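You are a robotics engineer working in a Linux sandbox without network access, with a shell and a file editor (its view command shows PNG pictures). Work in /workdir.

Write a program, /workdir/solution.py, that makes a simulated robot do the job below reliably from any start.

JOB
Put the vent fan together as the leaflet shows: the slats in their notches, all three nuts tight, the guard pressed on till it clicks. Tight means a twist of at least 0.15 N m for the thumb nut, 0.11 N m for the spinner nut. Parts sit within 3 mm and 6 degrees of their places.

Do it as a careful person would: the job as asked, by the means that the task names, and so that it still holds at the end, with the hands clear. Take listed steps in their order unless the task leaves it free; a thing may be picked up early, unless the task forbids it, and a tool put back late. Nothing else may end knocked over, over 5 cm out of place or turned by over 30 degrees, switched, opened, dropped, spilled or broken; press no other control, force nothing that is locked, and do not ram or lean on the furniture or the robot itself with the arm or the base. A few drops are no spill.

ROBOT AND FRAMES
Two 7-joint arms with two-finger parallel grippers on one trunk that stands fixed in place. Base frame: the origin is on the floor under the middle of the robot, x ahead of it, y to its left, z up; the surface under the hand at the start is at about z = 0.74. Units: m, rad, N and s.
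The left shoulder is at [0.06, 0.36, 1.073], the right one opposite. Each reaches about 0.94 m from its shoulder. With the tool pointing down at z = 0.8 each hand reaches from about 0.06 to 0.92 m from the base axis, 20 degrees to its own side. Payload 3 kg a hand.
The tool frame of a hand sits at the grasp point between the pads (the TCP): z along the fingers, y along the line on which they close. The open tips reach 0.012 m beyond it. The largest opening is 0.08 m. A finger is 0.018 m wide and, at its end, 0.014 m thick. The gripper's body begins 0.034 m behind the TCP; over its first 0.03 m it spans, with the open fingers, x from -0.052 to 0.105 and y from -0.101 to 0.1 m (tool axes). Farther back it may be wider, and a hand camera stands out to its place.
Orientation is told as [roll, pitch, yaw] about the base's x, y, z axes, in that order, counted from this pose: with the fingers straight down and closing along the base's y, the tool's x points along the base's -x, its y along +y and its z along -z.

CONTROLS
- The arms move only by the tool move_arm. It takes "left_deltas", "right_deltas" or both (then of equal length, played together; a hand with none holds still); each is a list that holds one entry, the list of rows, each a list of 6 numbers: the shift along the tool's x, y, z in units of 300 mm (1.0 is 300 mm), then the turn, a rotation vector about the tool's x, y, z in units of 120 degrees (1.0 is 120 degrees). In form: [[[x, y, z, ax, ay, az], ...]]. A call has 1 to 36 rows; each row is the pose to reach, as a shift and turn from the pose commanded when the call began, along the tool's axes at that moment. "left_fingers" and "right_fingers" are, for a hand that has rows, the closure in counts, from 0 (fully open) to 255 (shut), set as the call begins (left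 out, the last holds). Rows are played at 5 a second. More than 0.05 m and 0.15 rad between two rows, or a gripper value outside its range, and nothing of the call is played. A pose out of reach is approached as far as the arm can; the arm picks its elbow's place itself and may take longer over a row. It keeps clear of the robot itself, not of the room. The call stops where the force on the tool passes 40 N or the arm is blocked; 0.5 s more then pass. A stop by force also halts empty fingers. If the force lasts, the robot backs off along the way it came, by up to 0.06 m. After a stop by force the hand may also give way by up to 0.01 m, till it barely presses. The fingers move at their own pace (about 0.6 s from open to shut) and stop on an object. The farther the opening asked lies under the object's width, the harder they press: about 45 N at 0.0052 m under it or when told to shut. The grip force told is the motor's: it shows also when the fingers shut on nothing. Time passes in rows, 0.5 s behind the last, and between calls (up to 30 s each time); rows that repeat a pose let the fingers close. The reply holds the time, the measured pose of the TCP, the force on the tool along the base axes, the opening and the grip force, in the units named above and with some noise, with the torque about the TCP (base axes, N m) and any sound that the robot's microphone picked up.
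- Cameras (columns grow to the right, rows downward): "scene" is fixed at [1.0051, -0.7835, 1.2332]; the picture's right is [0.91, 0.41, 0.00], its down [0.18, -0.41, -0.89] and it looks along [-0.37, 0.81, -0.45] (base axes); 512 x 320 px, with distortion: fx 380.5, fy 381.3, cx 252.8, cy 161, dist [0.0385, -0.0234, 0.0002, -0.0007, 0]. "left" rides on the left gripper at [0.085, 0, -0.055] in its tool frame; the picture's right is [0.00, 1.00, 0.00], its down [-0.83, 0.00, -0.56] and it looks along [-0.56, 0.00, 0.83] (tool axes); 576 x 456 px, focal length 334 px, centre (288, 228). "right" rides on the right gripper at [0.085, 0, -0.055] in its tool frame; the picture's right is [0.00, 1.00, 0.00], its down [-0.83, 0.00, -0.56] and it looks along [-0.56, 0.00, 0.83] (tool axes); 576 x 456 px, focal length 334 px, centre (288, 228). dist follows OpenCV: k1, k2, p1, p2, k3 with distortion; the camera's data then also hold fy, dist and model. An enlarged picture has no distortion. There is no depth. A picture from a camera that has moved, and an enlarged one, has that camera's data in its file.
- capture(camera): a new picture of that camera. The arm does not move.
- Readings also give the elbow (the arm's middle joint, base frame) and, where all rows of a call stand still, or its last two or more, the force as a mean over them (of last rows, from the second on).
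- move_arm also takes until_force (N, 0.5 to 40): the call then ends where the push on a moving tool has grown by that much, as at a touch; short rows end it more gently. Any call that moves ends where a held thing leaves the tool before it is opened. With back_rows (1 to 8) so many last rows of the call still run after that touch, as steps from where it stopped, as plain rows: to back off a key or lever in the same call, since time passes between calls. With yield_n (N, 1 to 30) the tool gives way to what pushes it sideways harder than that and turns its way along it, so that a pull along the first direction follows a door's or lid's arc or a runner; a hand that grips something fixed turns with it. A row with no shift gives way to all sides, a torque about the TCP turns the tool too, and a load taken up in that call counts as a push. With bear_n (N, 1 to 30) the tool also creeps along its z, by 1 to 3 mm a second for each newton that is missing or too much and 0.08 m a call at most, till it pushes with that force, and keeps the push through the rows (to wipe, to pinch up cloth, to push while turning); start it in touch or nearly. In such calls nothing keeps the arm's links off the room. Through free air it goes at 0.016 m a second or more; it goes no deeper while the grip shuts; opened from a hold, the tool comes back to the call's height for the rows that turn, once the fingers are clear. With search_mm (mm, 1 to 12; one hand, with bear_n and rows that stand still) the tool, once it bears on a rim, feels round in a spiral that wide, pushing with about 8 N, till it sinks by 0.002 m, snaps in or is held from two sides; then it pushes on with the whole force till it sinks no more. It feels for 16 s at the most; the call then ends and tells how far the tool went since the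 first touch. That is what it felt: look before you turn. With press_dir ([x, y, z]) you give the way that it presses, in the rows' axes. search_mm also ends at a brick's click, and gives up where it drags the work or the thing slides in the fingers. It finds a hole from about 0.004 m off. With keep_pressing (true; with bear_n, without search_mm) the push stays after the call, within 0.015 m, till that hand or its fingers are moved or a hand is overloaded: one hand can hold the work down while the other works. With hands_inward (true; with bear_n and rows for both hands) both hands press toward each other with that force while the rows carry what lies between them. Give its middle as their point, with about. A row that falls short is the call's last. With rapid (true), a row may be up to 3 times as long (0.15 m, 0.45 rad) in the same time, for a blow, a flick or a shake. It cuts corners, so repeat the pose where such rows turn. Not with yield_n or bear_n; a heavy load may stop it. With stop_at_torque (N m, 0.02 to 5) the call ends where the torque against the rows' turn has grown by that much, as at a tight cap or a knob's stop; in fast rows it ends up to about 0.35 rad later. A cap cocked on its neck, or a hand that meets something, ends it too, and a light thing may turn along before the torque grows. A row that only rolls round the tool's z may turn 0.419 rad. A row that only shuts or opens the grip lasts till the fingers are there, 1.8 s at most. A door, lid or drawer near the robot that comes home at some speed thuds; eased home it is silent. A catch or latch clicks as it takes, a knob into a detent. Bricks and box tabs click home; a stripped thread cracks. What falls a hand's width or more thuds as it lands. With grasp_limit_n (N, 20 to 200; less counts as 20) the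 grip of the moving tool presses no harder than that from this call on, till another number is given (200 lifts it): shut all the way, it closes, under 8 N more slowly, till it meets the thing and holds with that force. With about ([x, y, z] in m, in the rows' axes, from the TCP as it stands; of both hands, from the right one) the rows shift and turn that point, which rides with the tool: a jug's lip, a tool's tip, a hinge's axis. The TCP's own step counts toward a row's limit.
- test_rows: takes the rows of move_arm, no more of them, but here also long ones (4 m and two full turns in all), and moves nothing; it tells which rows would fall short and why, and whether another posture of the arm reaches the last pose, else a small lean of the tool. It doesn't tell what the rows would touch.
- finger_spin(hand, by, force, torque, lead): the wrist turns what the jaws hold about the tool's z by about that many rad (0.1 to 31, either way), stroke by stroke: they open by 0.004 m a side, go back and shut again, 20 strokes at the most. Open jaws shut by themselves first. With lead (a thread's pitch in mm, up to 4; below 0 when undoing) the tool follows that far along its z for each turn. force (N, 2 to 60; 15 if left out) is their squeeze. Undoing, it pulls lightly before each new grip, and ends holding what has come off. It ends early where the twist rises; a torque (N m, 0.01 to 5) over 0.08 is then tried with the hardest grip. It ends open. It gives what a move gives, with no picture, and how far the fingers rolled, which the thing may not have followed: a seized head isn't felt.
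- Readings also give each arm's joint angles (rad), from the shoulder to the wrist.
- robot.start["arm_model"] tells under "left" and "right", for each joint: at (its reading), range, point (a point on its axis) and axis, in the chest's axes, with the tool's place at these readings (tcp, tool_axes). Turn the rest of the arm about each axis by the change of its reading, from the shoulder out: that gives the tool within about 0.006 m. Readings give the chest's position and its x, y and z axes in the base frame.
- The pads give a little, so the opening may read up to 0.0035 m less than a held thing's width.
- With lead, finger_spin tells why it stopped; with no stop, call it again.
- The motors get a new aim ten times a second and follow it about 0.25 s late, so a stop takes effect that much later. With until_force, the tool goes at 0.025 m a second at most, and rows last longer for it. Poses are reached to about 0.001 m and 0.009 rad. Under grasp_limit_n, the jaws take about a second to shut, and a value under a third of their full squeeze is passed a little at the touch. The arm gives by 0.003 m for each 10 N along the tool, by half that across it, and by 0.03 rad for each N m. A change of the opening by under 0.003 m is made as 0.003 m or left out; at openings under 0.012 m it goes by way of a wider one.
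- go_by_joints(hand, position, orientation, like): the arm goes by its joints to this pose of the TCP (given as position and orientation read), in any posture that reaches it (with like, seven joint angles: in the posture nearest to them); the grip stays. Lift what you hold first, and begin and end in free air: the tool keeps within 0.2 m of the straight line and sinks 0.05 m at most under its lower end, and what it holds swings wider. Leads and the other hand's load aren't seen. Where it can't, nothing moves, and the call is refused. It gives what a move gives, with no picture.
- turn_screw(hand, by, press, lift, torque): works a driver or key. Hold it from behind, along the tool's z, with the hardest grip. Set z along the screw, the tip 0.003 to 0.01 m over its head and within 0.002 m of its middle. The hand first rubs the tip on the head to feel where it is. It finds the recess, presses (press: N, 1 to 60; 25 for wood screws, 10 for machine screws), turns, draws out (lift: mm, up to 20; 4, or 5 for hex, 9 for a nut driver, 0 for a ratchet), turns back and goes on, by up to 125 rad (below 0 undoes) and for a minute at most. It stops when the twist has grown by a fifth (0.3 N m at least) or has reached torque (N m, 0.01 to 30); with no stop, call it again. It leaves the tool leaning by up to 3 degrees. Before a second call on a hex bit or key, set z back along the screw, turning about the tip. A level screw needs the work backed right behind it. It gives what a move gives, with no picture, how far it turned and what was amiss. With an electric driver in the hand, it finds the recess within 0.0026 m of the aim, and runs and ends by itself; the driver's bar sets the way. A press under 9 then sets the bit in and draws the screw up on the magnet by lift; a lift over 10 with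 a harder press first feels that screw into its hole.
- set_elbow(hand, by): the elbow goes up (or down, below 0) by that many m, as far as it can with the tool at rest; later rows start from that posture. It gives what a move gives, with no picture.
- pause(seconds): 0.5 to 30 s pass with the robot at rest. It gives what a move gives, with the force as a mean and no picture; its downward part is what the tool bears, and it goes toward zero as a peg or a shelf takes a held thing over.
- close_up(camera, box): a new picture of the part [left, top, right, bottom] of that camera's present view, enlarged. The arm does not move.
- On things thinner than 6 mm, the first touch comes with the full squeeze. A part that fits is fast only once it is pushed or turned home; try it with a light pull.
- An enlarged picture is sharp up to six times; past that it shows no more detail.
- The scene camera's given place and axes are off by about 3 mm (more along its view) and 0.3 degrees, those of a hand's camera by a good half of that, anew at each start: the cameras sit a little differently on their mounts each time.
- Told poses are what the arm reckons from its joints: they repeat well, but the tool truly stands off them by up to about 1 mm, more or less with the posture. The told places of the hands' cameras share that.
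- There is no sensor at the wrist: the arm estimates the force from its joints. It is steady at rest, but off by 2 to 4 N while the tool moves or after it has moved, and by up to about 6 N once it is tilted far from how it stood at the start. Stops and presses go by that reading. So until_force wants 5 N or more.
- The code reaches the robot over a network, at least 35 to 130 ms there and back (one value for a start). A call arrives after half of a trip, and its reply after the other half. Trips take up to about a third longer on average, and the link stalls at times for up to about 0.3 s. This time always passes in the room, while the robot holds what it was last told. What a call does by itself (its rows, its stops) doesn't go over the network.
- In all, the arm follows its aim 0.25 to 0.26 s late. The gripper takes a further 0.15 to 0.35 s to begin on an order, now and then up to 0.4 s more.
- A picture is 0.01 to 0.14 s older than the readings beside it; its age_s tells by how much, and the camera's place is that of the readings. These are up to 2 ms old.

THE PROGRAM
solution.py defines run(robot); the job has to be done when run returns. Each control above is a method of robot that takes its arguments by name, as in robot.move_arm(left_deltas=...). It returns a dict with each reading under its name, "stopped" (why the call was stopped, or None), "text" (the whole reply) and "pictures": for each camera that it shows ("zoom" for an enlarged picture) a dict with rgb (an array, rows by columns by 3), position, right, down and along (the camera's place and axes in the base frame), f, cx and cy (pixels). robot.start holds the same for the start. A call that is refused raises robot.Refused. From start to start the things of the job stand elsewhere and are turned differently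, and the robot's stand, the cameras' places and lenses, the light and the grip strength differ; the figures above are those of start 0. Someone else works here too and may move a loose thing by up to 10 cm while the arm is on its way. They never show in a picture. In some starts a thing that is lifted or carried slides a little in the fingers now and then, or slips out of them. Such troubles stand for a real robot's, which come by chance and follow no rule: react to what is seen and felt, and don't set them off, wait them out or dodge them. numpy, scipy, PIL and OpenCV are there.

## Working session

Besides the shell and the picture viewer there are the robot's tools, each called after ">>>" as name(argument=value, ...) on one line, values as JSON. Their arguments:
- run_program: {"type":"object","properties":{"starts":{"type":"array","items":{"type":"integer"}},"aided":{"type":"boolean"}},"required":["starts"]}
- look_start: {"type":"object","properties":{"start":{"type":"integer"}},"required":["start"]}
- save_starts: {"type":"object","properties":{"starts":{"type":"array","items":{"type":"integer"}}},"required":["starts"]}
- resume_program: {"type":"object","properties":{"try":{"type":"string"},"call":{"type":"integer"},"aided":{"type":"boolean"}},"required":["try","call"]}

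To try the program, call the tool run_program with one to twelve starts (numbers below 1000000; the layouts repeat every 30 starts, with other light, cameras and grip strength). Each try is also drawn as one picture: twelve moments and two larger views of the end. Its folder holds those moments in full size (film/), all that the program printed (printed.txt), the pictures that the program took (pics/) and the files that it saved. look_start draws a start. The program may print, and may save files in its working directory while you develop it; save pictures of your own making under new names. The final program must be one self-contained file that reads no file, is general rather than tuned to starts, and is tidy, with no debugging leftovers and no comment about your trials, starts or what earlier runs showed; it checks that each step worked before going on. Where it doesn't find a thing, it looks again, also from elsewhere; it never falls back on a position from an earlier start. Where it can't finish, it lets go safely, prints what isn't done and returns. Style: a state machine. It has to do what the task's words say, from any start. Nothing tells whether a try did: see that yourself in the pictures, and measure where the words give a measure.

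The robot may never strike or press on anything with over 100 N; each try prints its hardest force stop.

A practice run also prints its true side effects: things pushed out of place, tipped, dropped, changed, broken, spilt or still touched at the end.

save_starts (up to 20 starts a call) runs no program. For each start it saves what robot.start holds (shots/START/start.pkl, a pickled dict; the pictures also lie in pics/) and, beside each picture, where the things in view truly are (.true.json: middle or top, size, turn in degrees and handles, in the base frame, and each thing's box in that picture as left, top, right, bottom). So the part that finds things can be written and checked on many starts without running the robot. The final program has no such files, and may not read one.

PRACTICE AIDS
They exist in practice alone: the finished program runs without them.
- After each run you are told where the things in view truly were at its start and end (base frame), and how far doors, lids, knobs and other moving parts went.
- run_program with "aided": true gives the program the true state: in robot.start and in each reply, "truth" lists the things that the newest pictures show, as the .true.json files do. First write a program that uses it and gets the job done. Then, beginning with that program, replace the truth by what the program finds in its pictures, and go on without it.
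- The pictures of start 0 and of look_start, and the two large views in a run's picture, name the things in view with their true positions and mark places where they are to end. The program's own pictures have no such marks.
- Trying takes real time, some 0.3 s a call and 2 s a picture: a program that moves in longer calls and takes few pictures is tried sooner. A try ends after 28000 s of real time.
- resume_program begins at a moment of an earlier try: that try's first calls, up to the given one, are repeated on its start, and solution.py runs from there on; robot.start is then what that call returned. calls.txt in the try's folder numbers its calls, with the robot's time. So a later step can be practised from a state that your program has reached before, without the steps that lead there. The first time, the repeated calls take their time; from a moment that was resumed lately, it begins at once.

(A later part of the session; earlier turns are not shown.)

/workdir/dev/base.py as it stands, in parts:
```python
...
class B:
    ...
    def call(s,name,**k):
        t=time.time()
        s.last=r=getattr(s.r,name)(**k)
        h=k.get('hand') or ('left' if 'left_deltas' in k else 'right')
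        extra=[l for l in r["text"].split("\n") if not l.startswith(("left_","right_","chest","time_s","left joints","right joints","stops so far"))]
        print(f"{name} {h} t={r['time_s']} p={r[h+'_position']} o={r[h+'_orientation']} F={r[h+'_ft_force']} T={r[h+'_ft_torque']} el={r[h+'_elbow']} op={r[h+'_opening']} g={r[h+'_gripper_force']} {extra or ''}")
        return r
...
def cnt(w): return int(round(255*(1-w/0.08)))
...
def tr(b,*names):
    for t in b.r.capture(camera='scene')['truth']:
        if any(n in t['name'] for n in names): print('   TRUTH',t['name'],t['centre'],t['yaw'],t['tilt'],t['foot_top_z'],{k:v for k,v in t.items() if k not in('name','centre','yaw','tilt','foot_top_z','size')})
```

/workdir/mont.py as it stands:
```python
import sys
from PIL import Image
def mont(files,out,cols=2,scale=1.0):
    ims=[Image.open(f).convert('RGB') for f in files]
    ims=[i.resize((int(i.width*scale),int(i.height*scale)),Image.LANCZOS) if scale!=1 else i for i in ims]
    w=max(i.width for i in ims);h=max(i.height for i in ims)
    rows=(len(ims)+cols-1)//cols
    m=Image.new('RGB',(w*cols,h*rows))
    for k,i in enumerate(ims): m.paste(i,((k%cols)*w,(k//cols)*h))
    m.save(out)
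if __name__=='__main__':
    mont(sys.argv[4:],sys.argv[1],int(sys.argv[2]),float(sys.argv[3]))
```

View /tmp/a.png

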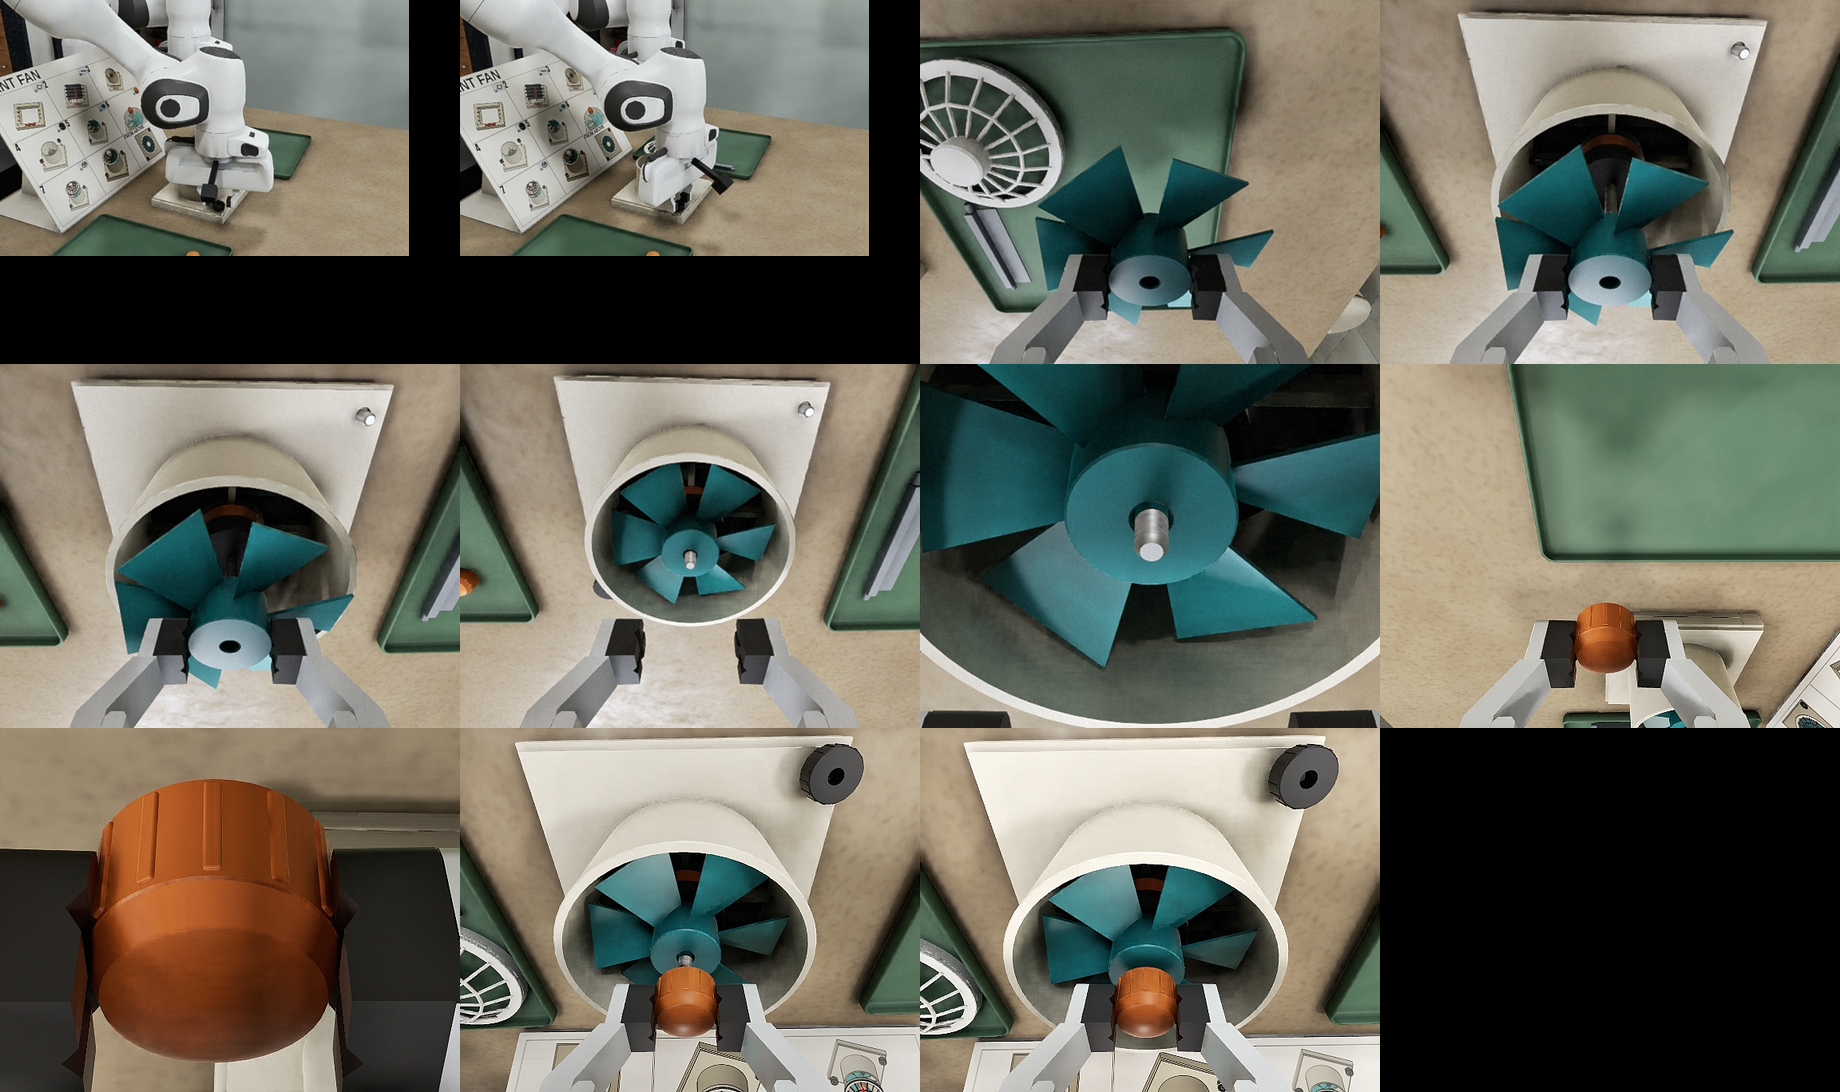

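```bash
cd /workdir; ls; ls dev runs shots; cat dev/base.py; cat dev/e7.py; cat dev/tk.py
```

```text
dev
mont.py
pics
runs
shots
solution.py
start0
dev:
base.py
e1.py
e2.py
e3.py
e4.py
e5.py
e6.py
e7.py
tk.py

runs:
001_start0
003_start0
004_start0
005_start0
006_start0
007_start0
008_start0
009_start0
010_start0
011_start0
012_start0

shots:
0
1
10
11
12
13
14
2
3
4
5
6
7
8
9
import numpy as np, pickle, time, cv2
from PIL import Image
from scipy.spatial.transform import Rotation as Rot
R0=np.diag([-1.,1.,-1.])
def ori(yaw,pitch=0,roll=0): return Rot.from_euler('xyz',[roll,pitch,yaw]).as_matrix()@R0
class B:
    def __init__(s,robot):
        s.r=robot; s.last=robot.start; s.n=0
    def pose(s,h):
        return np.array(s.last[h+'_position']), Rot.from_euler('xyz',s.last[h+'_orientation']).as_matrix()@R0
    def call(s,name,**k):
        t=time.time()
        s.last=r=getattr(s.r,name)(**k)
        h=k.get('hand') or ('left' if 'left_deltas' in k else 'right')
        extra=[l for l in r["text"].split("\n") if not l.startswith(("left_","right_","chest","time_s","left joints","right joints","stops so far"))]
        print(f"{name} {h} t={r['time_s']} p={r[h+'_position']} o={r[h+'_orientation']} F={r[h+'_ft_force']} T={r[h+'_ft_torque']} el={r[h+'_elbow']} op={r[h+'_opening']} g={r[h+'_gripper_force']} {extra or ''}")
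        return r
    def rows(s,h,p,R,step=0.04,astep=0.13,hold=0,rv=None):
        p0,Rc=s.pose(h)
        d=Rc.T@(np.array(p)-p0)
        if rv is None: rv=Rot.from_matrix(Rc.T@R).as_rotvec()
        n=max(1,int(np.ceil(max(np.linalg.norm(d)/step,np.linalg.norm(rv)/astep))))
        rows=[[*(d*(i/n)/0.3),*(rv*(i/n)/(2*np.pi/3))] for i in range(1,n+1)]
        rows+= [rows[-1]]*hold
        return [[float(x) for x in r] for r in rows]
    def move(s,h,p,R,fingers=None,step=0.04,hold=0,rv=None,**k):
        rows=s.rows(h,p,R,step,hold=hold,rv=rv)
        if fingers is not None: k[h+'_fingers']=fingers
        return s.call('move_arm',**{h+'_deltas':[rows]},**k)
    def shot(s,cam,name,box=None):
        r=s.r.capture(camera=cam) if box is None else s.r.close_up(camera=cam,box=box)
        p=r['pictures'][cam if box is None else 'zoom']
        p={k:v for k,v in p.items()}
        Image.fromarray(p['rgb']).save(name+'.png'); pickle.dump(p,open(name+'.pkl','wb'))
        return p
    def look(s,h,target,dist,yaw,pitch=0.,roll=0.):
        R=ori(yaw,pitch,roll)
        along=R@np.array([-0.5628,0,0.8266])
        p=np.array(target)-along*dist-R@np.array([0.085,0,-0.055])
        return p,R
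def truth(robot,name):
    return [t for t in robot.start['truth'] if t['name']==name]
def zoombox(k,cx=288,cy=228): return [int(cx-288/k),int(cy-228/k),int(cx+288/k),int(cy+228/k)]
def cnt(w): return int(round(255*(1-w/0.08)))
def rz(a): return np.array([[np.cos(a),-np.sin(a),0],[np.sin(a),np.cos(a),0],[0,0,1]])
def grip(b,h,c,n=5,**k):
    return b.call('move_arm',**{h+'_deltas':[[[0.]*6]*n],h+'_fingers':c},**k)
def sshot(b,name,X,k=6):
    sc=b.r.start['pictures']['scene'] if 'scene' in b.r.start.get('pictures',{}) else b.r.capture(camera='scene')['pictures']['scene']
    q=np.array([sc['right'],sc['down'],sc['along']])@(np.array(X)-sc['position']); u=sc['f']*q[0]/q[2]+sc['cx']; v=sc['f']*q[1]/q[2]+sc['cy']
    b.shot('scene',name,[int(u-256/k),int(v-160/k),int(u+256/k),int(v+160/k)])

def tr(b,*names):
    for t in b.r.capture(camera='scene')['truth']:
        if any(n in t['name'] for n in names): print('   TRUTH',t['name'],t['centre'],t['yaw'],t['tilt'],t['foot_top_z'],{k:v for k,v in t.items() if k not in('name','centre','yaw','tilt','foot_top_z','size')})
def roll(a,n=1,pre=0,post=0):
    r=[[0,0,0,0,0,a*(i/n)/(2*np.pi/3)] for i in range(1,n+1)]
    return [[[0.]*6]*pre+r+[r[-1]]*post]
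def run(robot):
    b=B(robot)
    h='right'
    b.call('move_arm',right_deltas=roll(-np.radians(64),3,1),right_fingers=cnt(0.031),grasp_limit_n=200)
    F=np.array([0.6458,-0.0122])
    Bp=F+rz(np.radians(-1.3))[:2,:2]@[-0.066,0.066]
    b.move('left',[*Bp,0.9],ori(np.radians(-45+32)),fingers=cnt(0.031))
    b.move('left',[*Bp,0.79],ori(np.radians(-45+32)),step=0.02)
    r=robot.test_rows(left_deltas=roll(np.radians(64),8),right_deltas=roll(np.radians(64),8));print(r['text'][-600:])
    b.call('move_arm',left_deltas=roll(np.radians(64),3,1),right_deltas=roll(np.radians(64),3,1)); print(b.last['right_orientation'])
    sshot(b,'two_a',[*F,0.9],1.5)
    b.call('move_arm',left_deltas=roll(np.radians(-64),3,1),right_deltas=roll(np.radians(-64),3,1)); print(b.last['right_orientation'])
    sshot(b,'two_b',[*F,0.9],1.5)
    p,R=b.pose('right'); b.move('right',p+[0,0,0.08],R)
    b.move('right',[0.55,-0.4,0.95],ori(1.57))
    b.move('left',[*Bp,0.88],ori(0))
    h='left'
    W=[0.559,0.321]
    b.move(h,[*W,0.88],ori(0),fingers=cnt(0.040))
    b.move(h,[*W,0.79],ori(0),hold=1)
    b.move(h,[*W,0.762],ori(0),step=0.002,until_force=6)
    b.move(h,[*W,0.771],ori(0),step=0.002)
    grip(b,h,255,1)
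    b.move(h,[*W,0.88],ori(0))
    b.shot(h,'w_held')
    b.move(h,[*F,0.88],ori(0))
    b.move(h,[*F,0.862],ori(0),hold=1)
    b.move(h,[*F,0.860],ori(0),hold=1)
    b.shot(h,'w_over')
    b.move(h,[*F,0.81],ori(0),step=0.004,until_force=6)
    b.shot(h,'w_on')
    grip(b,h,cnt(0.036),1)
    b.move(h,[*F,0.88],ori(0),step=0.02)
    b.shot(h,'w_done'); b.shot(h,'w_donez',zoombox(3,288,250))
    tr(b,'frame','wheel','housing')
    b.move(h,[0.5,0.4,0.98],ori(0))
    h='right'
    N=[0.725,-0.225]
    b.move(h,[*N,0.88],ori(1.57),fingers=cnt(0.036))
    b.move(h,[*N,0.785],ori(1.57),hold=1)
    b.move(h,[*N,0.760],ori(1.57),step=0.01,hold=1)
    grip(b,h,255,1)
    b.move(h,[*N,0.88],ori(1.57))
    b.shot(h,'sp_held');b.shot(h,'sp_heldz',zoombox(4,288,340))
    b.move(h,[*F,0.88],ori(3.1))
    b.move(h,[*F,0.852],ori(3.1),hold=1)
    b.move(h,[*F,0.850],ori(3.1),hold=1)
    b.shot(h,'sp_over')
    b.move(h,[*F,0.83],ori(3.1),step=0.002,until_force=6)
    b.shot(h,'sp_on')
    tr(b,'frame','wheel','spinner')
    b.call('move_arm',right_deltas=roll(np.radians(180),8,1))
    tr(b,'frame','wheel','spinner')
import numpy as np, pickle, cv2, json
from PIL import Image
def load(p): return pickle.load(open(p,'rb'))
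def axes(p): return np.array([p['right'],p['down'],p['along']],float)
def proj(p,X):
    q=(np.asarray(X,float)-p['position'])@axes(p).T
    return np.stack([p['f']*q[...,0]/q[...,2]+p['cx'],p.get('fy',p['f'])*q[...,1]/q[...,2]+p['cy']],-1)
def ray(p,uv):
    uv=np.asarray(uv,float)
    d=np.stack([(uv[...,0]-p['cx'])/p['f'],(uv[...,1]-p['cy'])/p['f'],np.ones(uv.shape[:-1])],-1)@axes(p)
    return d
def back(p,uv,z):
    d=ray(p,uv); t=(z-p['position'][2])/d[...,2]
    return p['position']+d*t[...,None]
def rect(p,c,half,res=0.0002,grid=0.01,yaw=0):
    n=int(round(2*half/res))
    a=(np.arange(n)-(n-1)/2)*res
    V,U=np.meshgrid(a,a)  # rows = +x, cols=+y
    cs,sn=np.cos(yaw),np.sin(yaw)
    X=np.stack([c[0]+U*cs-V*sn,c[1]+U*sn+V*cs,np.full_like(U,c[2])],-1)
    uv=(proj(p,X)-0.5).astype(np.float32)
    im=cv2.remap(p['rgb'],uv[...,0],uv[...,1],cv2.INTER_CUBIC)
    if grid:
        k=int(half/grid)
        for i in range(-k,k+1):
            x=int(round((n-1)/2+i*grid/res))
            if 0<=x<n:
                im[x,::4]=(255,0,255); im[::4,x]=(255,0,255)
                cv2.putText(im,f'{i*grid*1000:.0f}',(x+1,10),0,0.35,(0,0,255)); cv2.putText(im,f'{i*grid*1000:.0f}',(0,x-1),0,0.35,(0,0,255))
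    return im
def tri(obs):
    A=np.zeros((3,3));b=np.zeros(3)
    for p,uv in obs:
        d=ray(p,uv);d/=np.linalg.norm(d);M=np.eye(3)-np.outer(d,d);A+=M;b+=M@p['position']
    return np.linalg.solve(A,b)
def save(ims,f,cols=2):
    w=max(i.shape[1] for i in ims);h=max(i.shape[0] for i in ims)
    m=np.zeros((h*((len(ims)+cols-1)//cols),w*cols,3),np.uint8)
    for k,i in enumerate(ims):
        if i.ndim==2: i=np.dstack([i]*3)
        m[(k//cols)*h:(k//cols)*h+i.shape[0],(k%cols)*w:(k%cols)*w+i.shape[1]]=i
    Image.fromarray(m).save(f)
```

View /workdir/start0/pics/000_scene.png

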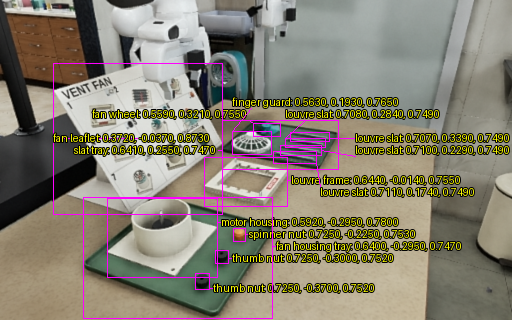

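```bash
cd /workdir; for d in runs/*; do echo $d; ls $d | tr '\n' ' '; echo; done; ls pics; cat shots/0/pics/000_scene.true.json | head -c 3000
```

```text
runs/001_start0
calls.txt film film.png frame.png hous.png l_t.png leaf.png leaf1.png leaf2.png leaf3.png leaf4.png pics printed.txt r_f.png r_h.png solution.py tray.png 
runs/003_start0
calls.txt film film.png fr_a.pkl fr_a.png fr_b.pkl fr_b.png frz_a.pkl frz_a.png frz_b.pkl frz_b.png gu_b.pkl gu_b.png gu_bz.pkl gu_bz.png ho_a.pkl ho_a.png ho_b.pkl ho_b.png hoz_a.pkl hoz_a.png hoz_b.pkl hoz_b.png hozz_a.pkl hozz_a.png hozz_b.pkl hozz_b.png leaf.pkl leaf.png leaf_00.pkl leaf_00.png leaf_01.pkl leaf_01.png leaf_02.pkl leaf_02.png leaf_10.pkl leaf_10.png leaf_11.pkl leaf_11.png leaf_12.pkl leaf_12.png leaf_20.pkl leaf_20.png leaf_21.pkl leaf_21.png leaf_22.pkl leaf_22.png pics printed.txt sl_a.pkl sl_a.png sl_az.pkl sl_az.png sl_b.pkl sl_b.png sl_bz.pkl sl_bz.png sl_c.pkl sl_c.png sl_cz.pkl sl_cz.png solution.py wh_a.pkl wh_a.png wh_az.pkl wh_az.png wh_b.pkl wh_b.png wh_bz.pkl wh_bz.png 
runs/004_start0
calls.txt film film.png fing.pkl fing.png fingc.pkl fingc.png fingcz.pkl fingcz.png fingz.pkl fingz.png front.pkl front.png frontz.pkl frontz.png frontzc.pkl frontzc.png g1.pkl g1.png gw.pkl gw.png n1.pkl n1.png n2.pkl n2.png nuts.pkl nuts.png pics poses.pkl printed.txt sg.pkl sg.png side.pkl side.png sidez.pkl sidez.png sidezc.pkl sidezc.png sn1.pkl sn1.png sn2.pkl sn2.png solution.py sw.pkl sw.png w1.pkl w1.png 
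runs/005_start0
calls.txt film film.png h_done_sc.pkl h_done_sc.png h_held.pkl h_held.png h_held_sc.pkl h_held_sc.png h_in.pkl h_in.png h_over.pkl h_over.png h_pre.pkl h_pre.png pics printed.txt s_done.pkl s_done.png s_done_sc.pkl s_done_sc.png s_held.pkl s_held.png s_in0.pkl s_in0.png s_in1.pkl s_in1.png s_in2.pkl s_in2.png s_in3.pkl s_in3.png s_over0.pkl s_over0.png s_over1.pkl s_over1.png s_over2.pkl s_over2.png s_over3.pkl s_over3.png s_pre.pkl s_pre.png solution.py 
runs/006_start0
calls.txt film film.png pics printed.txt rack0.pkl rack0.png rack1.pkl rack1.png rack2.pkl rack2.png rackz0.pkl rackz0.png rackz1.pkl rackz1.png rackz2.pkl rackz2.png solution.py 
runs/007_start0
calls.txt film film.png n_held.pkl n_held.png n_heldz.pkl n_heldz.png n_on.pkl n_on.png n_on_sc.pkl n_on_sc.png n_over.pkl n_over.png pics printed.txt s_done.pkl s_done.png solution.py 
runs/008_start0
calls.txt film film.png pics printed.txt solution.py 
runs/009_start0
calls.txt film film.png pics printed.txt solution.py 
runs/010_start0
calls.txt film film.png pics printed.txt solution.py 
runs/011_start0
calls.txt film film.png pics printed.txt solution.py 
runs/012_start0
calls.txt film film.png pics printed.txt solution.py sp_held.pkl sp_held.png sp_heldz.pkl sp_heldz.png sp_on.pkl sp_on.png sp_over.pkl sp_over.png two_a.pkl two_a.png two_b.pkl two_b.png w_done.pkl w_done.png w_donez.pkl w_donez.png w_held.pkl w_held.png w_on.pkl w_on.png w_over.pkl w_over.png 
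{"time_s": 0.0, "things": [{"name": "louvre frame", "centre": [0.644, -0.014, 0.755], "size": [0.16, 0.16, 0.03], "yaw": 90.0, "tilt": 0, "foot_top_z": [0.74, 0.77], "box": [204, 157, 287, 206]}, {"name": "louvre slat", "centre": [0.711, 0.174, 0.749], "size": [0.128, 0.026, 0.01], "yaw": -178.0, "tilt": 0, "foot_top_z": [0.744, 0.753], "box": [273, 151, 316, 163]}, {"name": "louvre slat", "centre": [0.71, 0.229, 0.749], "size": [0.128, 0.026, 0.01], "yaw": -178.0, "tilt": 0, "foot_top_z": [0.744, 0.753], "box": [280, 145, 321, 155]}, {"name": "louvre slat", "centre": [0.708, 0.284, 0.749], "size": [0.128, 0.026, 0.01], "yaw": -178.0, "tilt": 0, "foot_top_z": [0.744, 0.753], "box": [285, 138, 325, 147]}, {"name": "louvre slat", "centre": [0.707, 0.339, 0.749], "size": [0.128, 0.026, 0.01], "yaw": -178.0, "tilt": 0, "foot_top_z": [0.744, 0.753], "box": [290, 132, 329, 141]}, {"name": "motor housing", "centre": [0.592, -0.295, 0.78], "size": [0.154, 0.154, 0.072], "yaw": 90.0, "tilt": 0, "foot_top_z": [0.744, 0.816], "box": [107, 198, 217, 277]}, {"name": "fan wheel", "centre": [0.559, 0.321, 0.755], "size": [0.091, 0.096, 0.022], "yaw": 92.0, "tilt": 0, "foot_top_z": [0.744, 0.766], "box": [253, 123, 280, 136]}, {"name": "thumb nut", "centre": [0.725, -0.37, 0.752], "size": [0.023, 0.023, 0.017], "yaw": 90.0, "tilt": 0, "foot_top_z": [0.744, 0.761], "box": [195, 273, 209, 289]}, {"name": "thumb nut", "centre": [0.725, -0.3, 0.752], "size": [0.023, 0.023, 0.017], "yaw": 90.0, "tilt": 0, "foot_top_z": [0.744, 0.761], "box": [215, 250, 228, 263]}, {"name": "spinner nut", "centre": [0.725, -0.225, 0.753], "size": [0.023, 0.023, 0.018], "yaw": 90.0, "tilt": 0, "foot_top_z": [0.744, 0.762], "box": [233, 228, 245, 241]}, {"name": "finger guard", "centre": [0.563, 0.193, 0.765],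 "size": [0.12, 0.12, 0.042], "yaw": 92.0, "tilt": 0, "foot_top_z": [0.744, 0.786], "box": [232, 131, 271, 154]}, {"name": "fan leaflet", "centre": [0.372, -0.037, 0.873], "size": [0.42, 0.193, 0.265], "yaw": 89.0, "tilt": 0, "foot_top_z": [0.74, 1.005], "box": [53, 63, 222, 214]}, {"name": "fan housing tray", "centre": [0.64, -0.295, 0.747], "size": [0.25, 0.28, 0.014], "yaw": 90.0, "tilt": 0, "foot_top_z": [0.74, 0.754], "box": [83, 197, 272, 318]}, {"name": "slat tray", "centre": [0.641, 0.255, 0.747], "size": [0.26, 0.3, 0.014], "yaw": 92.0, "tilt": 0, "foot_top_z": [0.74, 0.754], "box": [222, 120, 338, 169]}]}
```

```bash
cd /workdir; cat runs/012_start0/printed.txt | tail -60; cat runs/012_start0/calls.txt | tail -50
```

```text
move_arm right t=342.0 p=[0.7103, -0.0802, 0.7852] o=[-0.004, -0.004, 2.927] F=[1.0, 0.0, -0.2] T=[-0.04, 0.16, -0.16] el=[0.357, -0.3101, 1.1991] op=0.0308 g=0.0 
move_arm left t=344.7 p=[0.5756, 0.0749, 0.9058] o=[-0.002, 0.003, -0.211] F=[-1.9, -0.4, -0.2] T=[-0.05, -0.21, -0.04] el=[0.2351, 0.297, 1.3421] op=0.0316 g=0.1 ['left hand out of reach, approached as far as the arm can: row 10 (row 10: the arm would meet the other arm; short by 0.021 m and 0.017 rad)']
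move_arm left t=345.5 p=[0.5754, 0.0745, 0.9058] o=[-0.002, 0.003, -0.211] F=[-1.5, -0.4, 0.4] T=[-0.08, -0.18, 0.0] el=[0.2351, 0.297, 1.3421] op=0.0316 g=0.0 ['left hand out of reach, approached as far as the arm can: row 1 (row 1: the arm would meet the other arm; short by 0.02 m and 0.0 rad)']
every row is in reach
move_arm left t=346.9 p=[0.576, 0.0743, 0.9054] o=[-0.001, 0.003, -1.339] F=[-1.4, 0.6, -0.6] T=[-0.1, -0.1, -0.09] el=[0.2439, 0.3119, 1.3389] op=0.0316 g=0.1 
[-0.003, -0.006, 1.793]
move_arm left t=348.5 p=[0.5758, 0.0747, 0.9053] o=[-0.003, 0.001, -0.211] F=[-0.3, -1.8, 0.8] T=[0.18, 0.05, -0.03] el=[0.2342, 0.296, 1.3421] op=0.0316 g=0.1 
[-0.003, -0.004, 2.922]
move_arm right t=349.6 p=[0.7101, -0.0792, 0.8647] o=[-0.002, 0.0, 2.917] F=[2.0, 1.7, -1.4] T=[-0.25, 0.25, -0.14] el=[0.3369, -0.3181, 1.2408] op=0.0308 g=0.1 
move_arm right t=352.4 p=[0.5505, -0.4006, 0.9503] o=[0.0, -0.002, 1.568] F=[2.0, 3.1, 0.4] T=[-0.44, 0.29, -0.1] el=[0.1458, -0.3679, 1.3878] op=0.0308 g=0.0 
move_arm left t=353.6 p=[0.5817, 0.0556, 0.8804] o=[0.001, -0.002, 0.0] F=[-1.3, 1.0, -1.2] T=[0.06, -0.22, -0.03] el=[0.251, 0.281, 1.326] op=0.0316 g=0.1 
move_arm left t=355.5 p=[0.559, 0.321, 0.8807] o=[-0.002, -0.003, 0.0] F=[0.2, 1.6, -1.0] T=[-0.17, -0.05, -0.09] el=[0.1981, 0.3571, 1.369] op=0.0394 g=0.1 
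move_arm left t=356.9 p=[0.5584, 0.321, 0.7898] o=[0.003, 0.003, 0.0] F=[-1.4, 1.0, -1.1] T=[-0.16, -0.22, 0.01] el=[0.2631, 0.357, 1.329] op=0.0394 g=0.0 
move_arm left t=360.1 p=[0.5597, 0.3213, 0.7697] o=[0.002, 0.002, 0.0] F=[-0.3, 1.1, 0.0] T=[-0.2, -0.1, 0.0] el=[0.2771, 0.3572, 1.3171] op=0.0394 g=0.1 ["stopped in row 13 (left hand): the force on the tool changed by as much as was asked; the commanded pose now lies on the row's line, as far along as the tool got"]
move_arm left t=360.9 p=[0.5586, 0.3209, 0.771] o=[0.002, 0.002, 0.0] F=[-0.3, 0.8, -0.8] T=[-0.04, -0.11, -0.08] el=[0.2759, 0.356, 1.3179] op=0.0394 g=0.1 
move_arm left t=362.1 p=[0.5585, 0.321, 0.771] o=[-0.005, -0.002, 0.0] F=[-2.1, 0.3, -0.6] T=[0.07, -0.34, -0.01] el=[0.2763, 0.3581, 1.318] op=0.0308 g=45.2 
move_arm left t=363.3 p=[0.5592, 0.3208, 0.8795] o=[0.002, 0.003, 0.0] F=[-0.8, 0.9, -1.6] T=[-0.18, -0.15, 0.02] el=[0.1989, 0.3562, 1.3681] op=0.0308 g=45.2 
move_arm left t=365.9 p=[0.6459, -0.0128, 0.8796] o=[0.001, -0.005, 0.002] F=[-1.1, 0.0, -0.7] T=[-0.06, -0.14, 0.06] el=[0.293, 0.2431, 1.2699] op=0.0308 g=45.2 
move_arm left t=366.9 p=[0.6451, -0.0121, 0.862] o=[0.001, -0.005, 0.002] F=[-1.1, 1.9, -0.5] T=[-0.22, -0.09, -0.06] el=[0.2979, 0.2412, 1.2631] op=0.0308 g=45.3 
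move_arm left t=367.8 p=[0.6454, -0.0117, 0.86] o=[-0.001, 0.002, 0.002] F=[-2.2, -1.0, -0.6] T=[0.06, -0.28, -0.08] el=[0.299, 0.2417, 1.261] op=0.0308 g=45.3 
move_arm left t=369.4 p=[0.6456, -0.0126, 0.8527] o=[-0.002, 0.003, -0.007] F=[-0.2, -2.2, -1.0] T=[0.13, -0.04, -0.07] el=[0.3009, 0.24, 1.2571] op=0.0308 g=45.6 ["stopped in row 4 (left hand): the force on the tool changed by as much as was asked; the commanded pose now lies on the row's line, as far along as the tool got"]
move_arm left t=370.9 p=[0.6456, -0.0126, 0.8528] o=[-0.002, 0.003, -0.007] F=[-0.3, -2.3, -0.7] T=[0.11, -0.06, -0.07] el=[0.3009, 0.24, 1.2571] op=0.0359 g=0.1 
move_arm left t=371.8 p=[0.646, -0.0122, 0.8797] o=[-0.002, 0.003, 0.002] F=[-1.0, 0.8, -1.6] T=[-0.08, -0.1, -0.02] el=[0.294, 0.244, 1.2691] op=0.0359 g=0.1 
   TRUTH louvre frame [0.646, -0.013, 0.755] 89.0 0 [0.74, 0.77] {}
   TRUTH motor housing [0.645, -0.012, 0.792] 89.0 0 [0.756, 0.828] {}
   TRUTH fan wheel [0.646, -0.012, 0.807] 87.0 0 [0.796, 0.818] {}
   TRUTH fan housing tray [0.64, -0.295, 0.747] 90.0 0 [0.74, 0.754] {}
move_arm left t=375.4 p=[0.5001, 0.4, 0.9821] o=[0.002, 0.002, 0.0] F=[1.2, -0.6, -0.9] T=[-0.1, 0.08, 0.04] el=[0.082, 0.364, 1.399] op=0.0359 g=0.2 
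move_arm right t=377.4 p=[0.725, -0.2251, 0.88] o=[0.003, 0.002, 1.569] F=[1.2, -0.9, 0.1] T=[-0.03, 0.07, -0.1] el=[0.314, -0.3541, 1.2782] op=0.0359 g=0.0 
move_arm right t=378.9 p=[0.7246, -0.2252, 0.7845] o=[-0.003, -0.003, 1.571] F=[-0.1, 1.1, 1.2] T=[-0.17, -0.11, 0.04] el=[0.346, -0.3509, 1.231] op=0.0359 g=0.0 
move_arm right t=380.3 p=[0.7255, -0.2247, 0.7605] o=[-0.003, -0.003, 1.571] F=[-0.5, 0.9, 0.7] T=[0.0, -0.05, 0.08] el=[0.3531, -0.35, 1.2161] op=0.0359 g=0.0 
move_arm right t=381.5 p=[0.7255, -0.2247, 0.7605] o=[0.006, 0.0, 1.571] F=[1.3, 2.4, -0.4] T=[-0.26, 0.12, 0.04] el=[0.354, -0.3489, 1.215] op=0.0219 g=45.7 
move_arm right t=382.6 p=[0.7239, -0.2252, 0.8795] o=[0.0, -0.002, 1.57] F=[0.4, 2.0, -2.3] T=[-0.24, 0.12, 0.01] el=[0.313, -0.3549, 1.2791] op=0.0219 g=45.5 
move_arm right t=386.1 p=[0.6464, -0.0124, 0.8798] o=[0.005, 0.009, 3.096] F=[0.6, -0.1, -1.4] T=[0.04, -0.03, -0.03] el=[0.3211, -0.3082, 1.262] op=0.0219 g=44.9 
move_arm right t=387.1 p=[0.6451, -0.0115, 0.8516] o=[0.0, -0.003, 3.103] F=[1.4, 0.2, 0.0] T=[-0.1, 0.26, -0.05] el=[0.3301, -0.306, 1.248] op=0.0219 g=45.1 
move_arm right t=388.1 p=[0.6458, -0.0128, 0.8503] o=[0.0, -0.003, 3.103] F=[-0.3, 1.2, 1.5] T=[-0.03, 0.12, -0.1] el=[0.3309, -0.3061, 1.2479] op=0.0219 g=44.9 
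move_arm right t=390.5 p=[0.646, -0.012, 0.8405] o=[0.0, -0.003, 3.103] F=[1.6, 0.5, 2.5] T=[-0.14, 0.1, 0.09] el=[0.3341, -0.3049, 1.2418] op=0.0219 g=45.4 ["stopped in row 8 (right hand): the force on the tool changed by as much as was asked; the commanded pose now lies on the row's line, as far along as the tool got"]
   TRUTH louvre frame [0.647, -0.013, 0.755] 89.0 0 [0.74, 0.77] {}
   TRUTH fan wheel [0.646, -0.012, 0.807] 87.0 0 [0.796, 0.818] {}
   TRUTH spinner nut [0.646, -0.012, 0.833] 178.0 0 [0.824, 0.842] {}
move_arm right t=393.4 p=[0.6459, -0.0117, 0.84] o=[0.005, -0.002, -0.037] F=[1.0, 2.1, 1.7] T=[-0.35, -0.01, -0.05] el=[0.2901, -0.2281, 1.2631] op=0.0219 g=44.2 
   TRUTH louvre frame [0.647, -0.012, 0.755] 88.0 0 [0.74, 0.77] {}
   TRUTH fan wheel [0.646, -0.012, 0.807] 87.0 0 [0.796, 0.818] {}
   TRUTH spinner nut [0.646, -0.012, 0.833] -2.0 0 [0.824, 0.842] {}
146 333.2 s capture
147 336.6 s move_arm
148 340.1 s move_arm
149 340.2 s capture
150 342.0 s move_arm
151 344.7 s move_arm
152 345.5 s move_arm
153 345.6 s test_rows
154 346.9 s move_arm
155 347.0 s close_up
156 348.5 s move_arm
157 348.6 s close_up
158 349.6 s move_arm
159 352.4 s move_arm
160 353.6 s move_arm
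161 355.5 s move_arm
162 356.9 s move_arm
163 360.1 s move_arm
164 360.9 s move_arm
165 362.1 s move_arm
166 363.3 s move_arm
167 363.4 s capture
168 365.9 s move_arm
169 366.9 s move_arm
170 367.8 s move_arm
171 367.9 s capture
172 369.4 s move_arm
173 369.5 s capture
174 370.9 s move_arm
175 371.8 s move_arm
176 371.9 s capture
177 372.2 s close_up
178 372.4 s capture
179 375.4 s move_arm
180 377.4 s move_arm
181 378.9 s move_arm
182 380.3 s move_arm
183 381.5 s move_arm
184 382.6 s move_arm
185 382.7 s capture
186 382.9 s close_up
187 386.1 s move_arm
188 387.1 s move_arm
189 388.1 s move_arm
190 388.1 s capture
191 390.5 s move_arm
192 390.6 s capture
193 390.8 s capture
194 393.4 s move_arm
195 393.5 s capture
```

```bash
cd /workdir; python mont.py pics/leafm.png 3 0.8 runs/003_start0/leaf_00.png runs/003_start0/leaf_01.png runs/003_start0/leaf_02.png runs/003_start0/leaf_10.png runs/003_start0/leaf_11.png runs/003_start0/leaf_12.png runs/003_start0/leaf_20.png runs/003_start0/leaf_21.png runs/003_start0/leaf_22.png; ls pics
```

```text
leafm.png
```

View /workdir/pics/leafm.png

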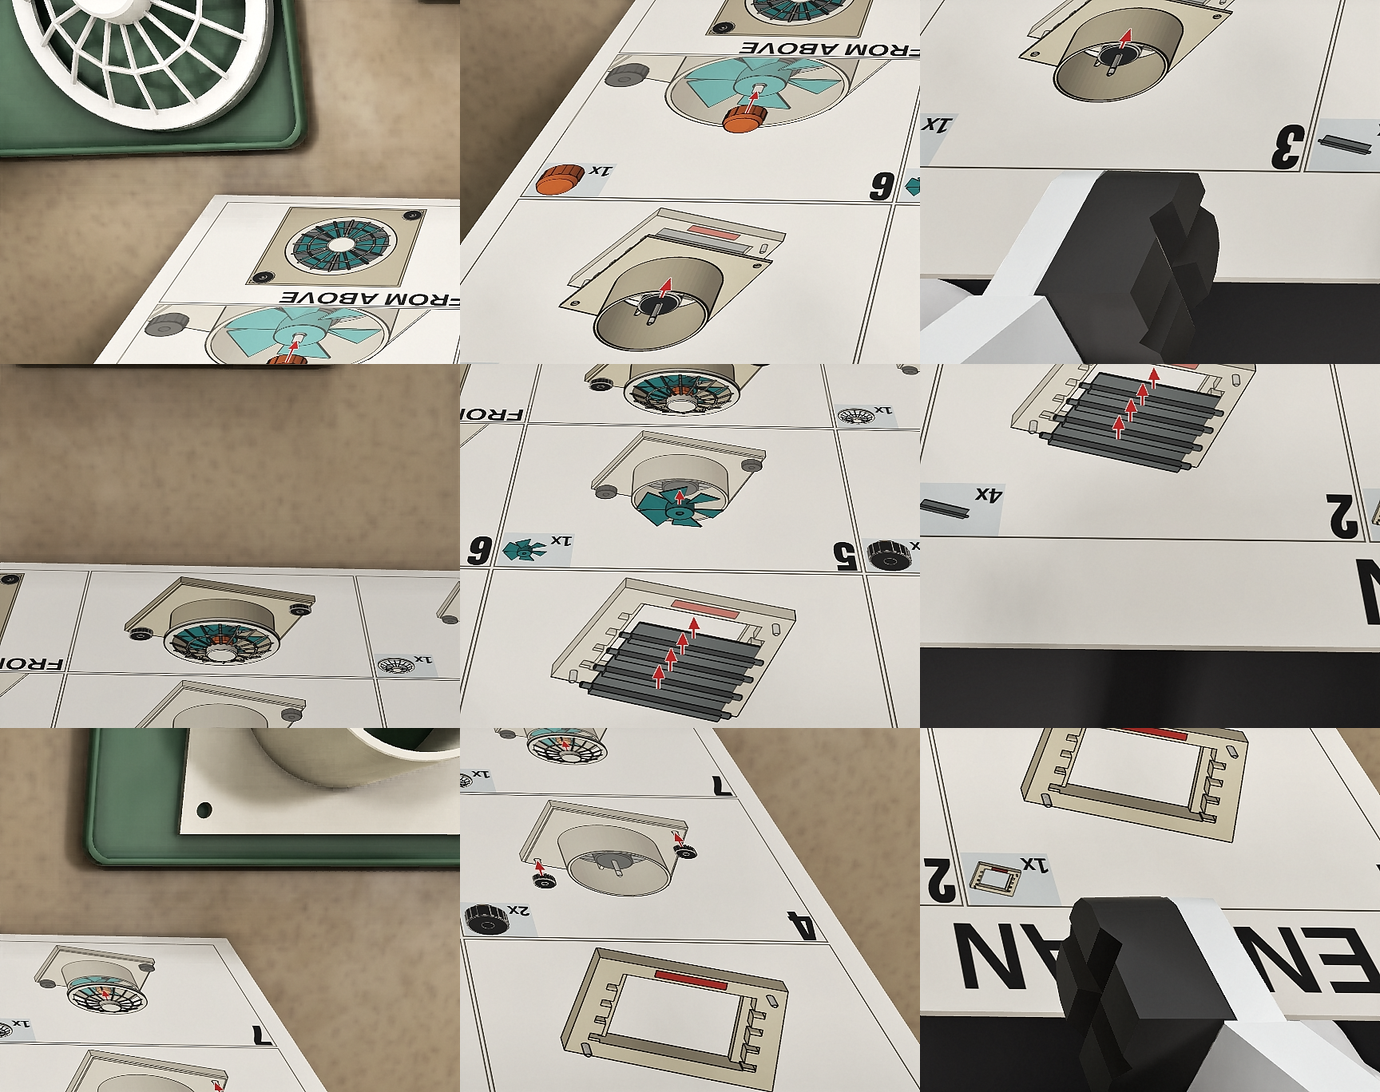

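```bash
cd /workdir/dev; cat > e8.py <<'EOF'
def roll(a,n=1,pre=0,post=0,dz=0):
    r=[[0,0,dz*(i/n)/0.3,0,0,a*(i/n)/(2*np.pi/3)] for i in range(1,n+1)]
    return [[[0.]*6]*pre+r+[r[-1]]*post]
def run(robot):
    b=B(robot)
    h='right'
    for k in range(9):
        b.call('move_arm',right_deltas=roll(-np.radians(200),9,1),right_fingers=cnt(0.031))
        b.call('move_arm',right_deltas=roll(np.radians(200),9,1,dz=0.00055),right_fingers=255,stop_at_torque=0.4)
        tr(b,'frame','wheel','spinner')
EOF
cat base.py e8.py > ../solution.py
```

```text
(no output)
```

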